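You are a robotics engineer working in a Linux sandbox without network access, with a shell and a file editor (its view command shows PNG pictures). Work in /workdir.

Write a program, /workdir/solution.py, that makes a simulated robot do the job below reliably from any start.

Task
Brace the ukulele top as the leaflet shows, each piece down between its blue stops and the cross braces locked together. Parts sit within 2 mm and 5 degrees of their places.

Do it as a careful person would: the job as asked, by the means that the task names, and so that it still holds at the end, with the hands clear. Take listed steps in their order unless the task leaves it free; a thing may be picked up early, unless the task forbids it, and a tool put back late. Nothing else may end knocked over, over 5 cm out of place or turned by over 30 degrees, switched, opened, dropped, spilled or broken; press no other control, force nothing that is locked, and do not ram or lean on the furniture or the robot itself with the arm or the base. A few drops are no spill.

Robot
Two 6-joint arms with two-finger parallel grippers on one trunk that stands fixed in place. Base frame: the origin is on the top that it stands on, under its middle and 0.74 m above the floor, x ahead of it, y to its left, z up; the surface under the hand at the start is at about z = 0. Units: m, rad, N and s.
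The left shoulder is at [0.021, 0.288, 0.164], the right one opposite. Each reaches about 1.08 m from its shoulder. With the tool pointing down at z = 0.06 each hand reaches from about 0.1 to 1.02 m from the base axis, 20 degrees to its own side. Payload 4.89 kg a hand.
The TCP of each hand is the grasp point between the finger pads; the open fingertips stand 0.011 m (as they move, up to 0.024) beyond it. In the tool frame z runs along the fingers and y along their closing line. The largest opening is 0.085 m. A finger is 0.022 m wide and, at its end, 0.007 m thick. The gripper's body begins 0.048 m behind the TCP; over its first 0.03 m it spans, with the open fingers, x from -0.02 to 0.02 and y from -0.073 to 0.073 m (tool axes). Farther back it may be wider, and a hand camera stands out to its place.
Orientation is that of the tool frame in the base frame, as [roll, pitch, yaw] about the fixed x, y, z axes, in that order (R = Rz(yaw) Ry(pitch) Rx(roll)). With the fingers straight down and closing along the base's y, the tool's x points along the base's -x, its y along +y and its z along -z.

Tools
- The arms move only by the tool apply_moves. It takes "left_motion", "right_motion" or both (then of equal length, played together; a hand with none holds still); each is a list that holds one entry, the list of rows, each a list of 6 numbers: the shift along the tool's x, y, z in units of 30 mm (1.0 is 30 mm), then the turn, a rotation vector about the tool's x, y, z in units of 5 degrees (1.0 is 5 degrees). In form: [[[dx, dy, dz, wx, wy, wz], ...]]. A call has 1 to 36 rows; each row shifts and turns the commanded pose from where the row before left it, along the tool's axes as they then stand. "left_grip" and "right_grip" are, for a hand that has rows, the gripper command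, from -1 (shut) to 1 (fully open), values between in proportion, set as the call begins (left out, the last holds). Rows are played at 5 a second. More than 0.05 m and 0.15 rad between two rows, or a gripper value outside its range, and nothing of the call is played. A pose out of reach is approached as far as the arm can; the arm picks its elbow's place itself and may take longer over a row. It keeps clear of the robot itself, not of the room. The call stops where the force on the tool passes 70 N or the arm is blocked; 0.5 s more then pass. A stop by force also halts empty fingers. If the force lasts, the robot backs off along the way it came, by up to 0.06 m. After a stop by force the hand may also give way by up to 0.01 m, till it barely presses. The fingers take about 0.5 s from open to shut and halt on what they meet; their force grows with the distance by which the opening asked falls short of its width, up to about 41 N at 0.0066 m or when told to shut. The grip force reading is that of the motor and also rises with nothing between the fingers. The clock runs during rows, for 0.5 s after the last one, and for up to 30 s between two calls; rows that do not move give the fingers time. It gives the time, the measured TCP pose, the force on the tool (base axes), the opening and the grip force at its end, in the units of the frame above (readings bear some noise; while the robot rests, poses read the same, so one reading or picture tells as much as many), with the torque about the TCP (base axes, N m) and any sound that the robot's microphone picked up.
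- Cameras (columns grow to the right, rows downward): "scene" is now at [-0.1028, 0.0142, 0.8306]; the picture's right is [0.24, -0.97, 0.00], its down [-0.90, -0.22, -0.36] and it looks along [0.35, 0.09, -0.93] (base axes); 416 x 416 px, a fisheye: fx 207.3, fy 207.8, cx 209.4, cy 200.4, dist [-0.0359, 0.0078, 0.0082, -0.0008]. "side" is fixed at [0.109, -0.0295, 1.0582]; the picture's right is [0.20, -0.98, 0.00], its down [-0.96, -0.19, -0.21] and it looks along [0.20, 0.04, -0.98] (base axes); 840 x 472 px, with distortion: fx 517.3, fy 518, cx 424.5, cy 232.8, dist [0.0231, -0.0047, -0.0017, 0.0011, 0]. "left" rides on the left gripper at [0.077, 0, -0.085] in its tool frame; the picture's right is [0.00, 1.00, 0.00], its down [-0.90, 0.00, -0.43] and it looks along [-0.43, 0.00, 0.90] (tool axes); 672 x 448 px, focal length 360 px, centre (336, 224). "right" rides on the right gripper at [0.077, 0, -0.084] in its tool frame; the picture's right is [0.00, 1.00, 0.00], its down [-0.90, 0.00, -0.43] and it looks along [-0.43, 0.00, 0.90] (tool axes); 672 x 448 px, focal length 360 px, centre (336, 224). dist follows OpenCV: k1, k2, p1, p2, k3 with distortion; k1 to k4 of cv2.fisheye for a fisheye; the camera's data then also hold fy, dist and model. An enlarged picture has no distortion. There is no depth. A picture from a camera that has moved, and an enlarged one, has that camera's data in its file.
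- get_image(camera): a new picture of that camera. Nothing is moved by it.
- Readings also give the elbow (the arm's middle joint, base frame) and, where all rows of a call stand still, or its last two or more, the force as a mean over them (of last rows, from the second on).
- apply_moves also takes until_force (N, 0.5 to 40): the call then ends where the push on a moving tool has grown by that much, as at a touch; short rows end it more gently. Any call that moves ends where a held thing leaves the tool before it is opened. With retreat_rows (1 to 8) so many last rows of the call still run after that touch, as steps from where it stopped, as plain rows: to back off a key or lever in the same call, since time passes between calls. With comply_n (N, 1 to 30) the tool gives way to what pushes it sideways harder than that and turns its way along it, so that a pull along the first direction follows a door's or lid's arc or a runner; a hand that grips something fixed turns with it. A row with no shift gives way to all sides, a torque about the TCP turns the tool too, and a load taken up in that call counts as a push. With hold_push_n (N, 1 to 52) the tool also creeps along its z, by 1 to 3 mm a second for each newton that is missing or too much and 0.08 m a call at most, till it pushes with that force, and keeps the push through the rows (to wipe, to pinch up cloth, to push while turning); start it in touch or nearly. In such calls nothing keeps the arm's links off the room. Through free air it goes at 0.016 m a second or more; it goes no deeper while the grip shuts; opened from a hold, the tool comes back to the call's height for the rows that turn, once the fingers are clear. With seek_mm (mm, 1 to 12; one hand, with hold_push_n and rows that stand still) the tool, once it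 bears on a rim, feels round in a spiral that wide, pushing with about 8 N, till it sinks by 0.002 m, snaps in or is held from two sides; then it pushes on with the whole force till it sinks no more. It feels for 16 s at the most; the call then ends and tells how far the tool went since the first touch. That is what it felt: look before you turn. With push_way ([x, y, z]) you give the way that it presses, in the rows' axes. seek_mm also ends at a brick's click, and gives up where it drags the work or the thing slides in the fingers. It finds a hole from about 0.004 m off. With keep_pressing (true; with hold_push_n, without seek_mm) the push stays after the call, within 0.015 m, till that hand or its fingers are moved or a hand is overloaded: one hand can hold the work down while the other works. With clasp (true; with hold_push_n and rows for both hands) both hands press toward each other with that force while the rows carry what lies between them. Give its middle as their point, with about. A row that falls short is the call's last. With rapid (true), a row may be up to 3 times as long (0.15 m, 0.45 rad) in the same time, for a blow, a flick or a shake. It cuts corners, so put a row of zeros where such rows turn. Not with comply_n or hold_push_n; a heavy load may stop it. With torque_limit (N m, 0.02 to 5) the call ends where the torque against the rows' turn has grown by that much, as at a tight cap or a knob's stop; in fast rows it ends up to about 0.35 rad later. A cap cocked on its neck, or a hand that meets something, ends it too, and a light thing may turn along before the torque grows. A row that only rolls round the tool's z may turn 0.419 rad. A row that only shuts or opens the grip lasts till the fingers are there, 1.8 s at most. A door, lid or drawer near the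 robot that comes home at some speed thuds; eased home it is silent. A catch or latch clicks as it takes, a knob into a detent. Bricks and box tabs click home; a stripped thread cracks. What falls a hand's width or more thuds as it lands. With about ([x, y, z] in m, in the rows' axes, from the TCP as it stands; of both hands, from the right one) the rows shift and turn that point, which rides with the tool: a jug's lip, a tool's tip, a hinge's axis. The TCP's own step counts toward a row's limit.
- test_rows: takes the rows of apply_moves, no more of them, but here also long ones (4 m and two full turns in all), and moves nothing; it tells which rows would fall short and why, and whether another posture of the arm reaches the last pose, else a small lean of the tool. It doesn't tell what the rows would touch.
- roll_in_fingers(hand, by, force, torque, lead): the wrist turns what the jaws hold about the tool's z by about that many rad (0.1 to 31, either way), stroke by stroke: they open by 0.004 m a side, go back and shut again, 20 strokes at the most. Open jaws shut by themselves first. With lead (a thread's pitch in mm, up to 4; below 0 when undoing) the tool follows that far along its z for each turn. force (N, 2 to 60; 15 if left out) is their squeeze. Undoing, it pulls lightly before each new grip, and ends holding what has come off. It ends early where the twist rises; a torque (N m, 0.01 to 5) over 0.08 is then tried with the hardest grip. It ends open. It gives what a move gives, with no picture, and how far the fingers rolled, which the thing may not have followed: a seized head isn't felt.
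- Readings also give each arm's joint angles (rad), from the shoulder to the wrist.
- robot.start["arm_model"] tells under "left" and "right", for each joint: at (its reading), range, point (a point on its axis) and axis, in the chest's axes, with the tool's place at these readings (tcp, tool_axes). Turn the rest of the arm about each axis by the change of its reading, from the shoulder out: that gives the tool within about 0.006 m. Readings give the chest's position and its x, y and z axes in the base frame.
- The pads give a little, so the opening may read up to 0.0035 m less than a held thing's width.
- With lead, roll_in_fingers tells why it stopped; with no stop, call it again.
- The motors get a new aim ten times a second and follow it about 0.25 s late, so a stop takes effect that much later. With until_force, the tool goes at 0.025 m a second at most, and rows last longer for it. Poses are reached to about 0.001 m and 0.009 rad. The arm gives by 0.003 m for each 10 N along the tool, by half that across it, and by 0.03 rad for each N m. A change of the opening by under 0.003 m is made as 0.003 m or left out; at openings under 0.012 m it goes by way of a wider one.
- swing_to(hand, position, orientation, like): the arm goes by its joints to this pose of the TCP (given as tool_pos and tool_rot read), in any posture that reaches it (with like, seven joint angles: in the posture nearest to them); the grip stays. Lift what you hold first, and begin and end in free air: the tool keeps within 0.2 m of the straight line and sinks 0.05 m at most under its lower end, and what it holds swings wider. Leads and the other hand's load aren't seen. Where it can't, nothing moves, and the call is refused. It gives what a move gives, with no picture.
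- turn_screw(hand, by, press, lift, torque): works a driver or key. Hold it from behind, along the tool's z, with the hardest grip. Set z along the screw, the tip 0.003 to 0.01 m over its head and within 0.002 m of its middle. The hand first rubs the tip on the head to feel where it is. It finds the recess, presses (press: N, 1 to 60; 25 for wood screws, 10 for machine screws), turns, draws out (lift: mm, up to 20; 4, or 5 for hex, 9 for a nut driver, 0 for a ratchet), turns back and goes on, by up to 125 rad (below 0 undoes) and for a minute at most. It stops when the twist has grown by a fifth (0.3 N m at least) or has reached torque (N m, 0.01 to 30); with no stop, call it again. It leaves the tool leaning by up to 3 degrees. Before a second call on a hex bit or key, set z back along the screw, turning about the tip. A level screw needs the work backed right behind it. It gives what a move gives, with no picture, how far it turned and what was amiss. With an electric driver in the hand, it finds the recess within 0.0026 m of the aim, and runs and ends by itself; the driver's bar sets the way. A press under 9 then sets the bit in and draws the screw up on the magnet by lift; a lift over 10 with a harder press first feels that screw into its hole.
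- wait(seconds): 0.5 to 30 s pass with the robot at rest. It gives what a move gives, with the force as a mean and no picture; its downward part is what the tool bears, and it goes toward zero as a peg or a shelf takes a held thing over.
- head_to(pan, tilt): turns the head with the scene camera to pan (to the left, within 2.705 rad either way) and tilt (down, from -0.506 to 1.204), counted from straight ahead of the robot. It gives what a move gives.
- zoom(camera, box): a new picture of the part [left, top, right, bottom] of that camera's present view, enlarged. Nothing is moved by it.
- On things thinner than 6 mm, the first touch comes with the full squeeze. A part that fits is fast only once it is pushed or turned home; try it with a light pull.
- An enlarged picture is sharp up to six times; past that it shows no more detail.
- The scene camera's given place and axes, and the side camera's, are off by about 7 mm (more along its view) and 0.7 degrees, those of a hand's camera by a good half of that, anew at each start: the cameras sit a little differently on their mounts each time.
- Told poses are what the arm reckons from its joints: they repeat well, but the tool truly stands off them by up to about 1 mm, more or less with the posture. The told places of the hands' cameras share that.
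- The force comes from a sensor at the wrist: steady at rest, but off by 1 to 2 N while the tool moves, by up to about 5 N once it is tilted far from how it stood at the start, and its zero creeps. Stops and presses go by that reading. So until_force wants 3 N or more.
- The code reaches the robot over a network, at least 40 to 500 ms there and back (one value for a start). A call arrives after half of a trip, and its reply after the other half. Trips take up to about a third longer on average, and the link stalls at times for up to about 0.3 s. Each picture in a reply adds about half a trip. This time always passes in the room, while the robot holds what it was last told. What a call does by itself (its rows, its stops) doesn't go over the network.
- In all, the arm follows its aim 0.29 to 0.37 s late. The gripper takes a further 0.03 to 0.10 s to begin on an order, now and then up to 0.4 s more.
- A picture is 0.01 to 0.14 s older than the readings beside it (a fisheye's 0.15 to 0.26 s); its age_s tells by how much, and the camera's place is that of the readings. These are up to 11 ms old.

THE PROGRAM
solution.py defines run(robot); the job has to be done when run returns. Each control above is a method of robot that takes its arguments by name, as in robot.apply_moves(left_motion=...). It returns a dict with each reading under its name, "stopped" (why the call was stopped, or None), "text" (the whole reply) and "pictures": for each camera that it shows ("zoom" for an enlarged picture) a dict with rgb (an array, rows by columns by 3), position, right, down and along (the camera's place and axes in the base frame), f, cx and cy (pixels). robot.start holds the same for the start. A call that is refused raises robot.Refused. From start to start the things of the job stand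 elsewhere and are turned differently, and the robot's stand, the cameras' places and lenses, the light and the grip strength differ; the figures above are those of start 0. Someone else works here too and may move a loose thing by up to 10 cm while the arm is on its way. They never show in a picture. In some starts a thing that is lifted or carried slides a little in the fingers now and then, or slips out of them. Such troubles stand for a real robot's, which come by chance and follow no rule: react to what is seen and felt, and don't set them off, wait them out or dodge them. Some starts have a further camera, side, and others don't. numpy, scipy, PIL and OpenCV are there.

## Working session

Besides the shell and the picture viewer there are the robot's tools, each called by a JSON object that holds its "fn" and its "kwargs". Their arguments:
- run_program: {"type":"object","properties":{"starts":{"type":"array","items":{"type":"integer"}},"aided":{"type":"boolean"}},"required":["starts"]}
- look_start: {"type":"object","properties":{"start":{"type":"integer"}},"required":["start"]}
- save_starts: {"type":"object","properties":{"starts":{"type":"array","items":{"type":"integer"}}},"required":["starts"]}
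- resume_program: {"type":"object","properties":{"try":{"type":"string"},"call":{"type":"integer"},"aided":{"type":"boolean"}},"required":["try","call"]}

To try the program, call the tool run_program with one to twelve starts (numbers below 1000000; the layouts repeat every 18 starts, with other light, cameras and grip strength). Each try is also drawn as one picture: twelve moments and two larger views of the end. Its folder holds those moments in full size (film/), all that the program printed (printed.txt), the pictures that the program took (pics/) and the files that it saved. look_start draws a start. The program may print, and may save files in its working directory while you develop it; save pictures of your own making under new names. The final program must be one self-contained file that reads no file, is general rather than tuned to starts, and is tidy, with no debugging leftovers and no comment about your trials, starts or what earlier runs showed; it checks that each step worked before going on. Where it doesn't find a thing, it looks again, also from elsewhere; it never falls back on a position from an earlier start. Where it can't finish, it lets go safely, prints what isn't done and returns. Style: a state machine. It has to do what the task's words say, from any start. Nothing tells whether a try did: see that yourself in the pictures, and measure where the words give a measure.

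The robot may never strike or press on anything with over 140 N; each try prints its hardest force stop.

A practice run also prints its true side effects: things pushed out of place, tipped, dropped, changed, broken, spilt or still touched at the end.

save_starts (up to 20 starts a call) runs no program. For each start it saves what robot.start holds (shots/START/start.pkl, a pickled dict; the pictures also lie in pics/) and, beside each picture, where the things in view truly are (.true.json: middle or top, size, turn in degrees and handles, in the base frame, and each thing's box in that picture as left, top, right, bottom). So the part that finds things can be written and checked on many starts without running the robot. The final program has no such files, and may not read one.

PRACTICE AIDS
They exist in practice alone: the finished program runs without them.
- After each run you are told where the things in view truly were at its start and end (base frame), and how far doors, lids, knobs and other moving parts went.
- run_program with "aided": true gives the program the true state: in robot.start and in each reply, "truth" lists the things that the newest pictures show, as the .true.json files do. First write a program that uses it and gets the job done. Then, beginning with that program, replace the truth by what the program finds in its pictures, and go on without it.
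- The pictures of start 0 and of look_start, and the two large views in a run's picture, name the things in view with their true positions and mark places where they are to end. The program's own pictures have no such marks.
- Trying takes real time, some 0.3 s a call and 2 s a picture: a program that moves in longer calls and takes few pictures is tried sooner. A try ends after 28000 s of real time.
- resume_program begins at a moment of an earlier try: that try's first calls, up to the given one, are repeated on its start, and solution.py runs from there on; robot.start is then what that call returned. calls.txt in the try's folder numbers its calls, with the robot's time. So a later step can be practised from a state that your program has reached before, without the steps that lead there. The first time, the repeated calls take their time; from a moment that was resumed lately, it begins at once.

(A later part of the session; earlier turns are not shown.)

View /workdir/runs/032_start137/film.png

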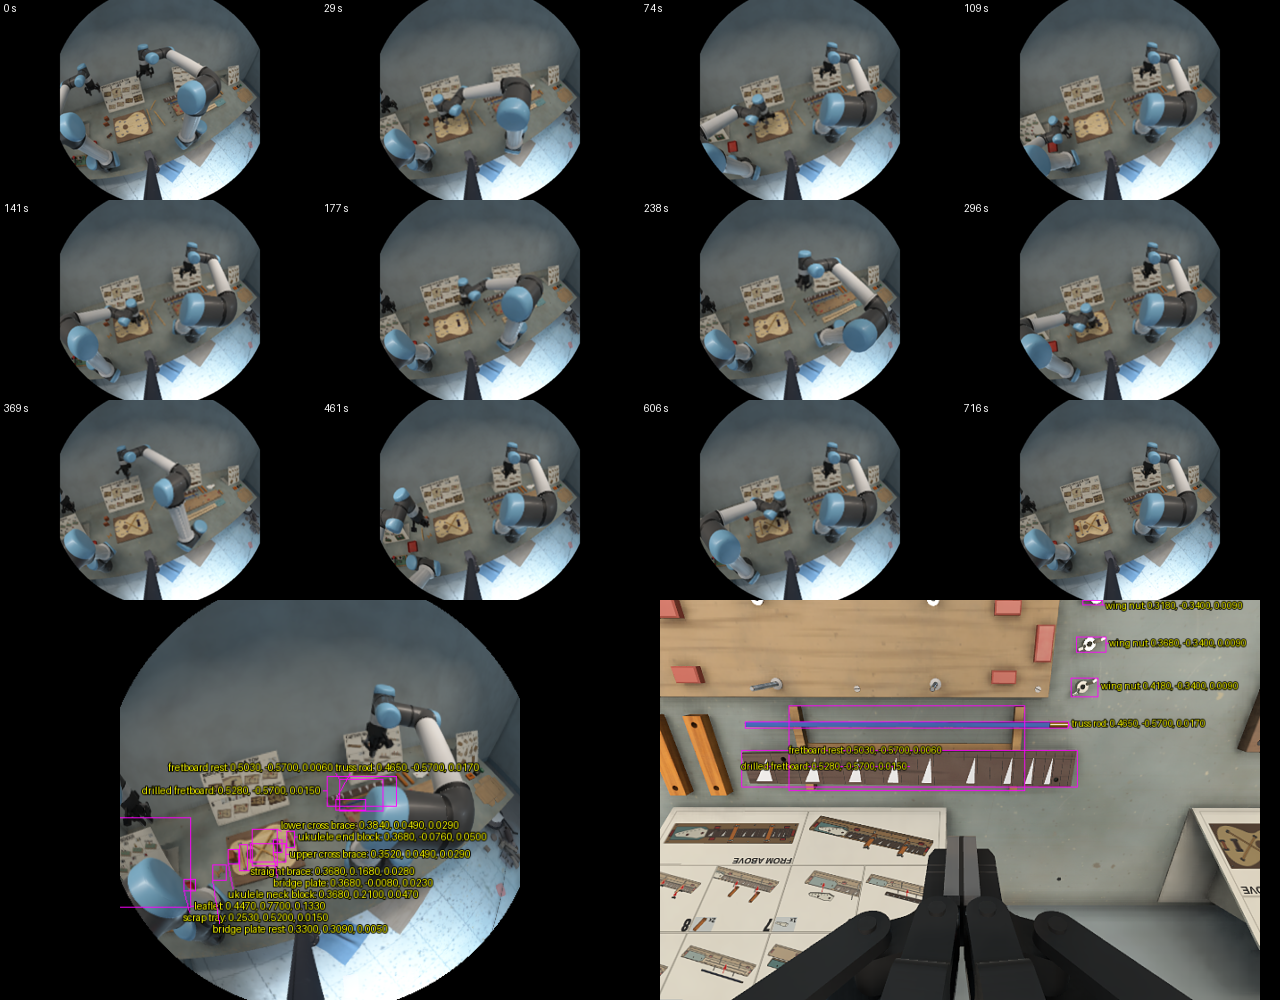

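```bash
cd /workdir; sed -n 900,1240p solution.py
```

```text
        The arm leaves out very small steps, so each correction rides on a short lift.
        """
        for _ in range(5):
            turn = wrap(heading(goal) - heading(self.tool))
            miss = (apply(goal, point) - apply(self.tool, point))[:2]
            if norm(miss) < 0.00035 and abs(turn) < 0.4 * DEG:
                return
            pivot = pose(*apply(self.tool, point))
            aim = pose(*miss) @ pivot @ pose(yaw=turn * (abs(turn) > 0.35 * DEG)) @ inverse(pivot) @ self.tool
            self.go(raised(aim, 0.004), aim, pace=0.004)

    def push(self, force):
        """Presses down while giving way sideways, then takes the load off again."""
        self.play([self.tool] * 8, hold_push_n=force, comply_n=1)
        self.play([raised(self.tool, 0.3 * MM * max(0, self.read("wrist_force")[2] - 1))] * 2)

    def grip(self, opening):
        self.play([self.tool] * 3, opening)

    def sight(self, T, opening):
        """What the camera would have before it with the tool at T."""
        sight = Sight(self.first_picture, self.lens, fingers(opening).at(T))
        sight.told = T @ inverse(self.home) @ sight.told
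        return sight

    def oversees(self, part, grip):
        """Whether the near end of the part, held by this grip, is well inside the camera's picture."""
        points = part.blank.at(pose(0.006) @ inverse(grip.pose)).points
        return self.sight(pose(), grip.width).project(points)[:, 1].min() > 0

    def look(self, at=None):
        """A new picture, enlarged round the given points if there are any."""
        here = self.sight(self.tool, self.opening)
        if at is None:
            picture = self.robot.get_image(camera=self.name)["pictures"][self.name]
        else:
            uv = here.project(at)
            half = np.clip(((np.ptp(uv, axis=0) / 2 + 25) / here.size).max(), 0.15, 0.5) * here.size
            middle = np.clip((uv.min(0) + uv.max(0)) / 2, half, here.size - half)
            window = [int(v) for v in (*(middle - half), *(middle + half))]
            picture = self.robot.zoom(camera=self.name, box=window)["pictures"]["zoom"]
        return View(picture, self.lens, here.own)


# ---------------------------------------------------------------- planning

Hold = collections.namedtuple("Hold", "arm grip")
Plan = collections.namedtuple("Plan", "cost first last meeting slot")
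Plan.__doc__ = """Who picks a part up, who sets it down, where it changes hands and where it goes."""


class Bench:
    """What is known of the bench, and which holds and ways that leaves free.

    `wanted` is the room that is being cleared so that a hand can get at the next piece.
    """

    def __init__(self, arms):
        self.arms, self.parts = arms, kit()
        self.stops = sum((part.stops for part in self.parts), NOTHING)
        self.board = None
        self.leaflet = self.plate_rest = self.wanted = NOTHING
        self.bases = sum((pillar(95, 95, 0, 100).at(pose(*arm.pivots[0, :2])) for arm in arms), NOTHING)
        self.overviews, self.failed_picks = [], []

    def floor(self):
        return TABLE + BOARD.at(self.board) + self.plate_rest

    def pieces(self, *without):
        return bodies(part for part in self.parts if part not in without)

    def tall(self):
        return self.leaflet + (WALL + NEXT_LEAFLET).at(self.board)

    def obstacles(self, *without):
        return self.pieces(*without) + self.tall() + self.bases + self.stops.at(self.board)

    def crowding(self, body, *without):
        """A cost for how narrowly the body fits in, or None if it does not."""
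        floor = self.floor()
        if body.clearance(floor) < 0:
            return None
        room = body.clearance(self.obstacles(*without) + floor.at(pose(z=-0.008)))
        return 4 * max(0, 1 - room / 0.008) ** 2 if room > 0.002 else None

    def picks(self, part, *away):
        """The holds by which the part can be lifted, with their costs."""
        if self.pieces(part, *away).hides(raised(part.at, 10)[:3, 3], part.spine(raised(part.at, 0.004)), 0.002).any():
            return
        for grip in part.grips:
            T = part.at @ grip.pose
            crowding = self.crowding(hand_room(grip.width, PICK_PLAY).at(T), part, *away) if T[2, 2] < -0.65 else None
            for arm in self.arms if crowding is not None else ():
                if arm.oversees(part, grip) and arm.approaches(T):
                    across = 10 * max(0, arm.side * (self.board[1, 3] - T[1, 3]))
                    outwards = 20 * max(0, abs((T @ pose(0.1))[1, 3]) - 0.42)
                    failed = sum(norm(offset(T, F) * ([1] * 3 + [0.02] * 3)) < 0.008
                                 for hand, F in self.failed_picks if hand is arm)
                    yield grip.cost + crowding + across + outwards + 10 * (1 + T[2, 2]) + 2 * failed, Hold(arm, grip)

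    def slots(self, part, hold, *away):
        """The ways round in which the part, so held, goes into its place, with their costs."""
        arm, grip = hold
        loose = self.pieces(part, *away, *(p for p in self.parts if p.done))
        for slot in part.slots() if arm.oversees(part, grip) else ():
            T = arm.board @ slot @ grip.pose
            if T[2, 2] < -0.99 and part.body.at(arm.board @ slot).clearance(loose) > 0.003 and arm.reaches(T):
                crowding = self.crowding(hand_room(grip.width, RELEASE_PLAY).at(T), part, *away)
                if crowding is not None:
                    yield crowding, slot

    def meeting(self, part, first, last):
        """A pose of the part at which one hand can give it to the other, or None."""
        ways = [hold.grip.pose[:3, 2] for hold in (first, last)]
        leans = [np.array([0, -hold.arm.side, -1]) / math.sqrt(2) for hold in (first, last)]
        turn = spanned(*leans) @ inverse(spanned(*ways)) @ inverse(part.middle)
        body = part.body + sum((hand_room(h.grip.width, PICK_PLAY).at(h.grip.pose) for h in (first, last)), NOTHING)
        spots = itertools.product((0.33, 0.28), (-0.2, -0.1, 0.1, 0.2), (0.11, 0.14))
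        for spot in sorted(spots, key=lambda s: s[2] + apart(pose(*s), part.at)):
            T = pose(*spot) @ turn
            if (body.at(T).clearance(self.obstacles(part) + self.floor()) > 0.02
                    and all(h.arm.reaches(backed(T @ h.grip.pose, by)) for h in (first, last) for by in (0, 0.09))):
                return T
        return None

    def relays(self, part, first):
        """The holds, a quarter turn round, by which the other hand can take the part over."""
        arm = next(arm for arm in self.arms if arm is not first.arm)
        giving = hand_room(first.grip.width, PICK_PLAY).at(first.grip.pose)
        for grip in part.grips:
            turn = inverse(first.grip.pose) @ grip.pose
            if abs(turn[0, 0]) > 0.5 > abs(turn[2, 2]):
                if giving.clearance(hand_room(grip.width, PICK_PLAY).at(grip.pose)) > 0.004:
                    yield Hold(arm, grip)

    def plan_relayed(self, part, picks, slots):
        """The best plan with a change of hands. It is only trusted for a part that lies on the table."""
        if part.blank.at(part.at).clearance(BOARD.at(self.board)) < 0.01:
            return None
        plans = [Plan(cost + last.grip.cost + more, first, last, None, slot)
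                 for cost, first in picks[:40] for last in self.relays(part, first) for more, slot in slots(last)]
        for plan in sorted(plans, key=lambda plan: plan.cost):
            meeting = self.meeting(part, plan.first, plan.last)
            if meeting is not None:
                return plan._replace(meeting=meeting)
        return None

    def plan_placing(self, part, *away):
        """The best plan that puts the part in its place, if these other parts were away."""
        picks, plans = sorted(self.picks(part, *away), key=lambda pick: pick[0]), []
        for cost, hold in picks:
            for more, slot in self.slots(part, hold, *away):
                turn = hold.arm.turn(part.at @ hold.grip.pose, self.board @ slot @ hold.grip.pose)
                plans.append(Plan(cost + more + 0.15 * abs(turn), hold, hold, None, slot))
        if plans:
            return min(plans, key=lambda plan: plan.cost)
        return self.plan_relayed(part, picks, lambda hold: self.slots(part, hold, *away))

    def plan_aside(self, part):
        """The best plan that lays the part on a free spot, turned towards upright if it has fallen over."""
        def uprightness(T):
            return T[2, 2] if part.brace else abs(T[2, 2])

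        picks, plan = sorted(self.picks(part), key=lambda pick: pick[0]), None
        if uprightness(part.at) < 0.7:
            plan = self.plan_relayed(part, picks, lambda hold: [(20 * (uprightness(-hold.grip.pose) < 0.7), None)])
        if plan:
            return plan
        plans = []
        for arm in self.arms:
            for cost, hold in itertools.islice((pick for pick in picks if pick[1].arm is arm), 1):
                spots = self.free_spots(part, arm, inverse(hold.grip.pose), part.at @ hold.grip.pose)
                plans += [Plan(cost + more, hold, hold, None, None) for more, _ in itertools.islice(spots, 1)]
        return min(plans, key=lambda plan: plan.cost, default=None)

    def plan_drag(self, part):
        """An arm and two tool poses between which shut fingers can draw the part into the open."""
        frame, around = part.level_frame(part.at), self.obstacles(part) + self.floor()
        length, width, height = part.extent(squared(inverse(frame) @ part.at))
        body, hand, moved = part.blank.at(raised(part.at, 0.004)), PALM + fingers(0.0), copy.copy(part)
        starts = [raised(frame, height / 2 + tip(0.0)) @ hanging(end * length, side * (width / 2 + 0.007), 0, yaw)
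                  for end in (0, 0.25, -0.25, 0.42, -0.42) for side in (0, 0.5, -0.5, 1, -1)
                  for yaw in np.arange(4) * math.pi / 2]
        for distance, way in itertools.product((0.04, 0.025, 0.06, 0.09), heading(frame) + np.arange(8) * math.pi / 4):
            steps = [pose(d * math.cos(way), d * math.sin(way)) for d in np.linspace(0, distance, 10)]
            moved.at = steps[-1] @ part.at
            if all(body.at(S).clearance(around) > -0.001 for S in steps[2:]) and any(self.picks(moved, part)):
                for T, arm in itertools.product(starts, sorted(self.arms, key=lambda arm: arm.radius(frame))):
                    if (all(hand.at(S @ T).clearance(around) > 0.003 for S in steps)
                            and all(map(arm.reaches, (T, steps[-1] @ T, at_height(T, TRAVEL))))):
                        return arm, T, steps[-1] @ T
        raise Setback("there is no room to take hold of it")

    def free_spots(self, part, arm, held, start):
        """Costs and tool poses that stand the held part on bare table, with room to take it up again."""
        taken = self.obstacles(part) + (BOARD + NEIGHBOURS).at(self.board) + self.plate_rest
        lean = squared(held) @ inverse(pose(*-held[:3, 3]) @ held)
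        load = part.blank.at(held)
        z = load.at(lean).points[:, 2].max()
        holds = (Hold(*hold) for hold in itertools.product(self.arms, part.grips))
        finals = [hold for hold in holds if (lean @ held @ hold.grip.pose)[2, 2] > 0.99 and any(self.slots(part, hold))]

        def takes_up(hold, T):
            T = T @ held @ hold.grip.pose
            crowding = self.crowding(hand_room(hold.grip.width, PICK_PLAY).at(T), part)
            return crowding is not None and hold.arm.approaches(T)

        spots = []
        for x, y, turn in itertools.product(np.arange(-0.22, 0.27, 0.02), np.arange(-0.1, 0.37, 0.02), range(-3, 5)):
            T = pose(*self.board[:2, 3]) @ hanging(x, y * arm.side, z, heading(start) + turn * math.pi / 4) @ lean
            room = load.at(T).clearance(taken + self.wanted)
            if room > 0.02:
                awkward = max(0, 0.24 - T[0, 3], abs(T[1, 3]) - 0.4) + max(0, 0.08 - room)
                spots.append((5 * apart(T, start) + 0.2 * abs(turn) + 30 * awkward, T))
        spots.sort(key=lambda spot: spot[0])
        for unseen, (cost, T) in itertools.product((False, True), spots):
            if ((PALM + fingers(WIDE_OPEN)).at(T).clearance(taken) > 0.01
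                    and (unseen or any(view.bare(load.at(T)) for view in self.overviews))
                    and arm.reaches(T) and arm.reaches(at_height(plumb(T), TRAVEL))
                    and (not finals or any(takes_up(hold, T) for hold in finals))):
                yield cost + 2 * unseen, T

    def route(self, part, arm, held, goal):
        """The lowest way on which the held part and the hand pass clear of everything."""
        load = part.body.at(held) + PALM + fingers(arm.opening)
        obstacles, start = self.obstacles(part) + self.floor(), arm.tool
        room = min(0.015, 0.9 * min(load.at(T).clearance(self.tall()) for T in (start, goal)))
        detours = [[], [pose(-0.06) @ start]] + [[pose(*(self.board - T)[:2, 3]) @ T] for T in (start, goal)]
        for height, detour in itertools.product(np.arange(max(start[2, 3], goal[2, 3]), 0.42, 0.008), detours):
            goals = [at_height(T, height) for T in (start, *detour, goal)]
            poses = (T for a, b in zip(goals, goals[1:]) for T in arm.line(a, b, 0.015))
            if all(load.at(T).clearance(obstacles) > room for T in poses) and all(map(arm.reaches, goals[1:-1])):
                return goals + [goal]
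        raise Setback("there is no free way")

    def viewpoints(self, part):
        """An arm and two poses from which it sees the whole part, as far apart as may be."""
        frame = at_height(part.level_frame(part.at), TRAVEL) @ pose(yaw=(0, 0.35, -0.35)[part.tries % 3])
        points, options = part.blank.at(part.at).points, []
        for arm, yaw in itertools.product(self.arms, np.arange(0, 4, 2 if part.brace else 1) * math.pi / 2):
            spots = []
            for y in (-0.21, -0.1, 0, 0.1, 0.21):
                row = (frame @ pose(yaw=yaw) @ hanging(x, y, 0, 0) for x in (0.04, 0.1, 0.16, 0.22))
                row = (T for T in row if T[0, 3] > 0.18 and arm.side * T[1, 3] > -0.3 and apart(T, arm.off_wall(T)) == 0
                       and arm.sight(T, arm.opening).shows(points, arm.tall).all() and arm.reaches(T))
                spots += itertools.islice(row, 1)
            if len(spots) > 1:
                ends = sorted((spots[0], spots[-1]), key=lambda T: apart(T, arm.tool))
                across = max(0, arm.side * (self.board[1, 3] - part.at[1, 3]))
                far = sum(apart(T, frame) for T in ends)
                options.append((apart(*ends) - across - 0.5 * far - 0.01 * abs(arm.turn(arm.tool, ends[0])), arm, ends))
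        if not options:
            raise Setback("there is no clear view of it")
        return max(options, key=lambda option: option[0])[1:]


# ---------------------------------------------------------------- the job

MOST_TRIES, MOST_SETBACKS = 20, 50
LOOKOUT = 0.36
STATIONS = ([hanging(0.36, y, LOOKOUT, math.copysign(math.pi / 2, -y)) for y in (0.26, 0.03, -0.01, -0.2)]
            + [hanging(x, y, LOOKOUT, math.pi) for x in (0.22, 0.52) for y in (0.2, -0.2)]
            + [hanging(0.42, y, LOOKOUT, 0) for y in (0.42, 0, -0.42)])


def joint_shift(stalls):
    """The shift at which the upper cross brace most likely drops into the lower one.

    `stalls` lists the shifts at which it stuck, each with its height then. It sticks half-way
    down if it is off along one of the braces, and on top if it is off along both.
    """
    shifts = np.array(list(itertools.product(np.arange(-10, 11) * 0.2 * MM, repeat=2)))

    def clears(shift):
        return 1 / (1 + np.exp((abs(shifts - shift).T - JOINT_PLAY) / 0.00017))

    belief = (1 + (norm(shifts, axis=1) / 0.0009) ** 2) ** -3
    for shift, height in stalls:
        x, y = clears(shift)
        belief *= 0.02 + ((1 - x) * (1 - y) if height > 0.013 else x + y - 2 * x * y)
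    return max(shifts, key=lambda shift: belief @ clears(shift).prod(0))


class Job:
    """The state machine. Each state is a method that returns the next state."""

    def __init__(self, robot):
        self.robot = robot
        self.arms = [Arm(robot, "right", -1), Arm(robot, "left", 1)]
        self.bench = Bench(self.arms)
        self.parts = self.bench.parts
        self.arm, self.part = self.arms[0], self.parts[0]
        self.plan = self.held = self.failed = self.trouble = None
        self.stations, self.false_leads = list(STATIONS), []

    def run(self):
        state, setbacks = self.survey, 0
        while state:
            try:
                state = state()
            except (Setback, self.robot.Refused) as trouble:
                print(f"{self.part.name}, {state.__name__}: {trouble}")
                setbacks, self.failed, self.trouble = setbacks + 1, state, trouble
                state = None if state == self.finish else self.recover if setbacks < MOST_SETBACKS else self.finish
        undone = [part.name for part in self.parts if not part.done]
        print("Not in place: " + ", ".join(undone) if undone else "The top is braced.")

    # ------------------------------------------------------------ states

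    def survey(self):
        """Each hand learns the board's place and its camera's mount, and looks over its side."""
        bench = self.bench
        for arm in (arm for arm in self.arms if arm.board is None):
            towards = -arm.side * math.pi / 2
            side_view = self.look_from(arm, hanging(0.36, 0.04 + 0.23 * arm.side, LOOKOUT, towards))
            for x, y in ((0.36, 0.05), (0.3, -0.05), (0.42, 0.15)):
                views = [self.look_from(arm, hanging(x, y, LOOKOUT, towards))]
                board = find_board(views[0], self.parts)
                if board is not None:
                    break
            else:
                return self.finish
            x, y = board[:2, 3]
            if bench.leaflet is NOTHING:
                facing = hanging(x - 0.03, y + 0.03 * arm.side, 0.34, math.pi) @ twist(ry=-0.5)
                front = find_leaflet(self.look_from(arm, facing), board)
                bench.leaflet = NOTHING if front is None else LEAFLET.at(front)
            views.append(self.look_from(arm, hanging(x, y, 0.2, -towards)))
            arm.go(hanging(x, y, 0.2, math.pi), hanging(x, y, 0.12, math.pi))
            board, support = measure_board(views + [arm.look()], self.parts, bench.stops, board)
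            if support < 0.6:
                raise Setback("the stops are not plain to see")
            bench.board = arm.board = board
            arm.tall = bench.tall()
            bench.overviews.append(side_view)
            for view in (side_view, views[0]):
                self.notice(view, [part for part in self.parts if part.brace == (arm.side < 0)])
        return self.choose

    def choose(self):
```

```bash
cd /workdir; sed -n 1240,1570p solution.py
```

```text
    def choose(self):
        """Turns to the next piece in the leaflet's order."""
        undone = [part for part in self.parts if not part.done]
        if not undone:
            return self.inspect
        self.part = undone[0]
        if self.part.tries > MOST_TRIES:
            return self.finish
        if self.stations and any(part.at is None for part in undone):
            return self.search
        if self.part.at is None:
            self.part.tries += MOST_TRIES // 2
            self.stations, self.false_leads = list(STATIONS), []
            return self.choose
        return self.study

    def search(self):
        """Looks for missing pieces from the next station."""
        station = self.stations.pop(0)
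        arms = [arm for arm in self.arms if arm.reaches(station)]
        if arms:
            arm = min(arms, key=lambda arm: arm.radius(station) - 0.15 * (arm is self.arm))
            self.notice(self.look_from(arm, station), self.parts)
        return self.choose

    def study(self):
        """Looks at the piece from two sides to learn how it lies and which piece it is."""
        part, bench = self.part, self.bench
        self.false_leads.append(part.at @ part.middle)
        arm, spots = bench.viewpoints(part)
        views = [self.look_from(arm, spot, part.blank.at(part.at).points) for spot in spots]
        T, support = measure_part(views, part, bench.board, bench.obstacles(part))
        if support < 0.55:
            raise Setback("it is not where it was seen")
        self.false_leads.pop()
        part.at = T
        if part.foot and abs(T[2, 3] - part.foot) < 0.001:
            bench.plate_rest = PLATE_REST.at(T)
        if not part.notch:
            return self.decide
        guesses = [(max(notch_seen(view, brace, T @ pose(yaw=yaw)) for view in views), i, yaw)
                   for i, brace in enumerate(self.parts) if brace.notch and not brace.done for yaw in (0, math.pi)]
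        (second, _, _), (best, i, yaw) = sorted(guesses)[-2:]
        if best < second + 0.2:
            self.plan = bench.plan_aside(part) if part.tries % 2 else None
            if self.plan is None:
                raise Setback("its notch is not plain to see")
            return self.pick
        brace = self.parts[i]
        part.at, brace.at = brace.at, T @ pose(yaw=yaw)
        return self.decide if brace is part else self.choose

    def decide(self):
        """Plans the piece's way to its place or, if there is none, what to move aside first."""
        part, bench = self.part, self.bench
        if part is not next(part for part in self.parts if not part.done):
            self.plan = bench.plan_aside(part)
        else:
            self.plan, bench.wanted = bench.plan_placing(part), NOTHING
            if self.plan is None:
                others = [other for other in self.parts[self.parts.index(part) + 1:] if other.at is not None]
                others.sort(key=lambda other: other.body.at(other.at).clearance(part.body.at(part.at)))
                for away in [[other] for other in others] + list(itertools.combinations(others, 2)):
                    plan = bench.plan_placing(part, *away)
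                    if plan:
                        grip = plan.first.grip
                        bench.wanted = hand_room(grip.width, PICK_PLAY).at(part.at @ grip.pose)
                        self.part, away[0].done = away[0], False
                        return self.study
                self.plan = bench.plan_aside(part)
        return self.drag if self.plan is None else self.pick

    def drag(self):
        """Draws a piece that the fingers cannot get round into the open, pressing lightly on its top."""
        arm, start, goal = self.bench.plan_drag(self.part)
        if self.notice(self.look_from(arm, raised(start, 0.09), opening=0.04), self.parts):
            return self.choose
        arm.go(raised(start, 0.025), opening=0.0)
        if not arm.feel(raised(start, -0.006), 4, 0.002) or arm.tool[2, 3] > start[2, 3] + 0.006:
            raise Setback("it is not where it was seen")
        arm.go(raised(arm.tool, -0.002))
        arm.feel(at_height(goal, arm.tool[2, 3]), 15)
        arm.go(raised(arm.tool, 0.06), pace=0.015)
        self.part.at = goal @ inverse(start) @ self.part.at
        self.lose(self.part)
        return self.choose

    def pick(self):
        """Takes hold of the piece, after a last look at it and its neighbours."""
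        part, (arm, grip) = self.part, self.plan.first
        view = self.look_from(arm, backed(part.at @ grip.pose, 0.09), opening=grip.width + PICK_PLAY)
        part.tries += 1
        if self.notice(view, self.parts):
            return self.choose
        T, support = fit_part([view], part, part.at, RESTING, 0.005, self.bench.obstacles(part))
        if support < 0.6:
            T, support = fit_part([view], part, part.at, (5, 5, 3, 8, 3, 5), 0.005, self.bench.obstacles(part))
        if support < 0.24:
            raise Setback("it is not where it was seen")
        part.at = T
        self.take(self.plan.first)
        self.refit_held([arm.look()], (8, 1, 0.5, 0.1, 0.3, 1), 0.01)
        return self.hand_over if self.plan.meeting is not None else self.deliver()

    def hand_over(self):
        """Gives a piece that lay on its side to the other hand, a quarter turn round."""
        part, (giver, grip), (taker, next_grip) = self.part, self.plan.first, self.plan.last
        self.carry(self.plan.meeting @ grip.pose)
        part.at = giver.tool @ self.held
        taker.travel(backed(part.at @ next_grip.pose, 0.09), next_grip.width + PICK_PLAY)
        giving = (PALM + fingers(giver.opening)).at(giver.tool)
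        part.at, support = fit_part([taker.look()], part, part.at, (4, 3, 3, 1, 2, 2), 0.005, giving)
        if support < 0.2:
            raise Setback("it has turned in the fingers")
        self.take(self.plan.last)
        giver.grip(grip.width + PICK_PLAY)
        giver.go(backed(giver.tool, 0.08), pace=0.015)
        giver.park()
        self.refit_held([taker.look()], (5, 1, 2, 0.5, 2, 1), 0.008)
        return self.deliver()

    def set_aside(self):
        """Lays the held piece on a free spot of the table."""
        arm = self.arm
        _, spot = next(self.bench.free_spots(self.part, arm, self.held, arm.tool), (0, None))
        if spot is None:
            raise Setback("there is no free spot on the table")
        self.carry(raised(spot, 0.03))
        arm.feel(raised(spot, -0.006), 5, 0.002)
        self.release(arm.tool @ self.held)
        return self.choose

    def seat(self):
        """Lines the held piece up with its stops and lowers it between them."""
        arm, part = self.arm, self.part
        hover = 0.034 if part.notch == "down" else 0.025
        self.carry(raised(plumb(arm.board @ self.plan.slot @ inverse(self.held)), hover))
        stalls = []
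        for _ in range(8 if part.notch == "down" else 5):
            goal, point = self.line_up()
            shift = (arm.board @ part.place)[:2, :2] @ joint_shift(stalls)
            arm.go(pose(*shift, hover - 0.012) @ goal, pace=0.005)
            arm.settle(pose(*shift) @ goal, point)
            if not arm.feel(at_height(arm.tool, goal[2, 3] - 0.007), 4, 0.0015):
                raise Setback("it did not touch down")
            miss = (apply(arm.tool, point) - apply(goal, point)) @ (arm.board @ part.place)[:3, :3]
            if part.notch == "down" and miss[2] > 0.0066:
                stalls.append((miss[:2], miss[2]))
            elif miss[2] < (0.0052 if part.notch == "down" else 0.011):
                arm.push(10)
                if arm.tool[2, 3] - goal[2, 3] < 0.0035:
                    self.release(arm.board @ self.plan.slot)
                    return self.check
            arm.go(at_height(arm.tool, goal[2, 3] + hover), pace=0.005)
        raise Setback("it does not go down between its stops")

    def check(self):
        """Presses on the piece to feel that it is down, and sees that it lies between its stops."""
        arm, part = self.arm, self.part
        part.at, lookout, opening = arm.board @ part.place, arm.tool, arm.opening
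        for x in (-0.2, 0.2) if part.brace else (0,):
            top = hanging(*apply(part.at, part.size * (x, 0, 1)) + (0, 0, tip(0.0)), heading(lookout))
            arm.go(raised(top, 0.025), opening=0.0)
            if not arm.feel(raised(top, -0.005), 8, 0.002) or abs(arm.tool[2, 3] - top[2, 3]) > 0.0015:
                raise Setback("it is not down")
            arm.go(raised(arm.tool, 0.025))
        arm.go(lookout, opening=opening)
        part.miss = self.in_place(arm.look(), part)
        if part.miss is None:
            raise Setback("it does not lie between its stops")
        part.done = True
        return self.choose

    def inspect(self):
        """Looks the finished top over, and takes up again whatever has left its place."""
        arm, doubtful = self.arm, list(self.parts)
        for x, y, towards in ((0, -0.04, -math.pi / 2), (0, 0.04, math.pi / 2), (-0.04, 0, math.pi), (0, 0, 0)):
            station = hanging(*arm.board[:2, 3] + (x, y), 0.24, towards)
            if doubtful and arm.reaches(station):
                view = self.look_from(arm, station)
                doubtful = [part for part in doubtful if self.in_place(view, part) is None]
        for part in doubtful:
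            self.lose(part)
        return self.choose if doubtful else self.finish

    def recover(self):
        """Frees the hands after a setback and has the piece looked for again."""
        for arm in self.arms:
            if arm is not self.arm and arm.tool[2, 3] < 0.25:
                self.withdraw(arm)
                arm.park()
        if self.arm.holding and self.held is not None and self.failed != self.set_aside:
            return self.set_aside
        self.let_go(self.arm)
        if isinstance(self.trouble, Unreachable):
            self.arm.draw_in()
        if any(arm.board is None for arm in self.arms):
            return self.survey
        if self.held is not None or not isinstance(self.trouble, Unreachable):
            self.lose(self.part)
        return self.choose

    def finish(self):
        """Sets down whatever is held and takes both hands away."""
        for arm in self.arms:
            self.let_go(arm)
            arm.park()

    # ------------------------------------------------------------ steps that states share

    def look_from(self, arm, station, at=None, opening=None):
        for other in self.arms:
            if other is not arm:
                other.park()
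        self.arm = arm
        arm.travel(station, opening)
        return arm.look(at)

    def lose(self, part):
        """Forgets where the piece is and plans to look for it, first round that place."""
        self.stations = list(STATIONS)
        if part.at is not None:
            x, y = (self.arm.tool if part is self.part and self.held is not None else part.at)[:2, 3]
            self.stations[:0] = [pose(x, y, 0, yaw) @ hanging(0.04, 0, LOOKOUT, 0) for yaw in (math.pi, math.pi / 2)]
        part.at, part.done, self.held = None, False, None
        part.tries += 1

    def notice(self, view, parts):
        """Brings the places of these loose pieces up to date. Tells whether one had been moved."""
        bench, loose = self.bench, [part for part in parts if not part.done]
        gone = [part for part in loose if part.at is not None and is_gone(view, part, bench.obstacles(part))]
        for part in gone:
            self.lose(part)
        for part in loose:
            if part.at is None:
                ruled_out = [A for A, B in itertools.combinations(self.false_leads, 2) if apart(A, B) < 0.015]
                part.at = sight_part(view, part, bench.board, ruled_out, bench.pieces(), bench.obstacles())
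        return bool(gone)

    def take(self, hold):
        """Goes in by feel and shuts the fingers on the piece."""
        part, (arm, grip), failed = self.part, hold, self.bench.failed_picks
        T = part.at @ grip.pose
        deeper = 0.001 * min(2, sum(apart(T, F) < 0.03 for _, F in failed))
        failed.append((arm, T))
        arm.go(backed(T, grip.depth + 0.03))
        if arm.feel(backed(T, -deeper), 5):
            if offset(arm.tool, T)[2] > max(0.002, grip.depth - 0.006):
                raise Setback("the fingers met something")
            arm.go(backed(arm.tool, 0.001 + tip(grip.width) - tip(arm.opening)))
        arm.grip(grip.width - 0.011 if grip.width > 0.025 else 0.0)     # shut fingers would reach deeper
        if not arm.holding or abs(arm.opening - grip.width) > 0.003:
            raise Setback("the fingers did not shut on it")
        failed.pop()
        miss = offset(T, arm.tool)
        self.arm, self.held = arm, pose(-miss[0], 0, -miss[2]) @ inverse(grip.pose)

    def refit_held(self, views, doubt, reach):
        """Measures how the piece sits in the fingers."""
        arm = self.arm
        tips = arm.tool @ pose(z=tip(arm.opening) - 0.005)
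        T, support = fit_part(views, self.part, arm.tool @ self.held, doubt, reach, NOTHING, tips)
        if support < 0.4:
            raise Setback("it does not sit right in the fingers")
        self.held, self.part.at = inverse(arm.tool) @ T, T

    def deliver(self):
        return self.set_aside if self.plan.slot is None else self.seat

    def carry(self, goal):
        goals = self.bench.route(self.part, self.arm, self.held, goal)
        self.arm.test(*goals)
        self.arm.go(*goals, pace=0.02)
        if not self.arm.holding:
            raise Setback("it slipped out of the fingers")

    def see_board(self, view, hiders):
        """The board's frame as this view shows it."""
        board, support = fit([view], "stop", self.bench.stops, self.arm.board, (3, 3, 1.5, 0, 0, 0.7), 0.004, hiders)
        if support < 0.5:
            raise Setback("the stops are not plain to see")
        return board

    def line_up(self):
        """The tool pose that seats the held piece, and the point in the hand that matters most."""
        arm, part, slot = self.arm, self.part, self.plan.slot
        view = arm.look()
        self.refit_held([view], (0.7, 0.7, 2, 0.5, 1, 1), 0.006)
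        if part.brace:
            end = part.blank.at(self.held).points[:, 0].max()
            stretches = [box(-12, 12, -8, 8, 5, 25).at(arm.tool @ pose(x)) for x in (end - 0.008, 0.022)]
            self.refit_held([arm.look(stretch.points) for stretch in stretches], (1, 1, 4, 0.5, 3, 1), 0.002)
        board = at_height(self.see_board(view, self.bench.pieces()), arm.board[2, 3])
        if part.notch == "down":
            board = board @ pose(*next(other.miss for other in self.parts if other.notch == "up"))
        anchor = apply(part.place, np.array([NOTCH_AT * MM if part.notch else 0, 0, 0]))
        goal = plumb(board @ slot @ inverse(self.held))
        point = apply(self.held @ inverse(slot), anchor)
        return pose(*apply(board, anchor) - apply(goal, point)) @ goal, point

    def in_place(self, view, part):
        """The piece's small shift from its place, in the board's axes, or None if it is not there."""
        board = self.see_board(view, self.bench.pieces())
        hiders = self.bench.pieces(part) + self.bench.stops.at(board)
        T, support = fit_part([view], part, board @ part.place, (2, 2, 0.2, 0.05, 0.05, 2), 0.003, hiders)
        miss = offset(board @ part.place, T)
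        if support < 0.5 or (abs(miss[[0, 1, 5]]) > (0.003, 0.002, 3.5 * DEG)).any():
            return None
        return part.place[:3, :2] @ np.clip(miss[:2], -0.0005, 0.0005)

    def release(self, at):
        self.withdraw(self.arm)
        self.part.at, self.held = at, None

    def withdraw(self, arm):
        """Opens the fingers, if they hold something, and draws them back."""
        if arm.holding:
            arm.grip(arm.opening + RELEASE_PLAY)
        arm.go(backed(arm.tool, 0.07), pace=0.015)

    def let_go(self, arm):
        """Lowers what the hand holds until it rests, and leaves it there."""
        if arm.holding:
            arm.feel(at_height(arm.tool, 0.0), 5)
        if arm.tool[2, 3] < 0.25:
            self.withdraw(arm)


def run(robot):
    Job(robot).run()
```

```bash
cd /workdir; cat > dev/ends.py <<'E'
import sys, glob, cv2, numpy as np
tiles=[]
for d in sorted(glob.glob(f'runs/{sys.argv[1]}_start*')):
    f=sorted(glob.glob(d+'/pics/*.png'))[-1]
    im=cv2.resize(cv2.imread(f),(448,299))
    cv2.putText(im,d.split('_')[-1],(5,20),0,0.7,(0,0,255),2)
    tiles.append(im)
while len(tiles)%3: tiles.append(np.zeros_like(tiles[0]))
cv2.imwrite('view/ends.png',np.vstack([np.hstack(tiles[i:i+3]) for i in range(0,len(tiles),3)]))
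E
python3 dev/ends.py 032
```

```text
(no output)
```

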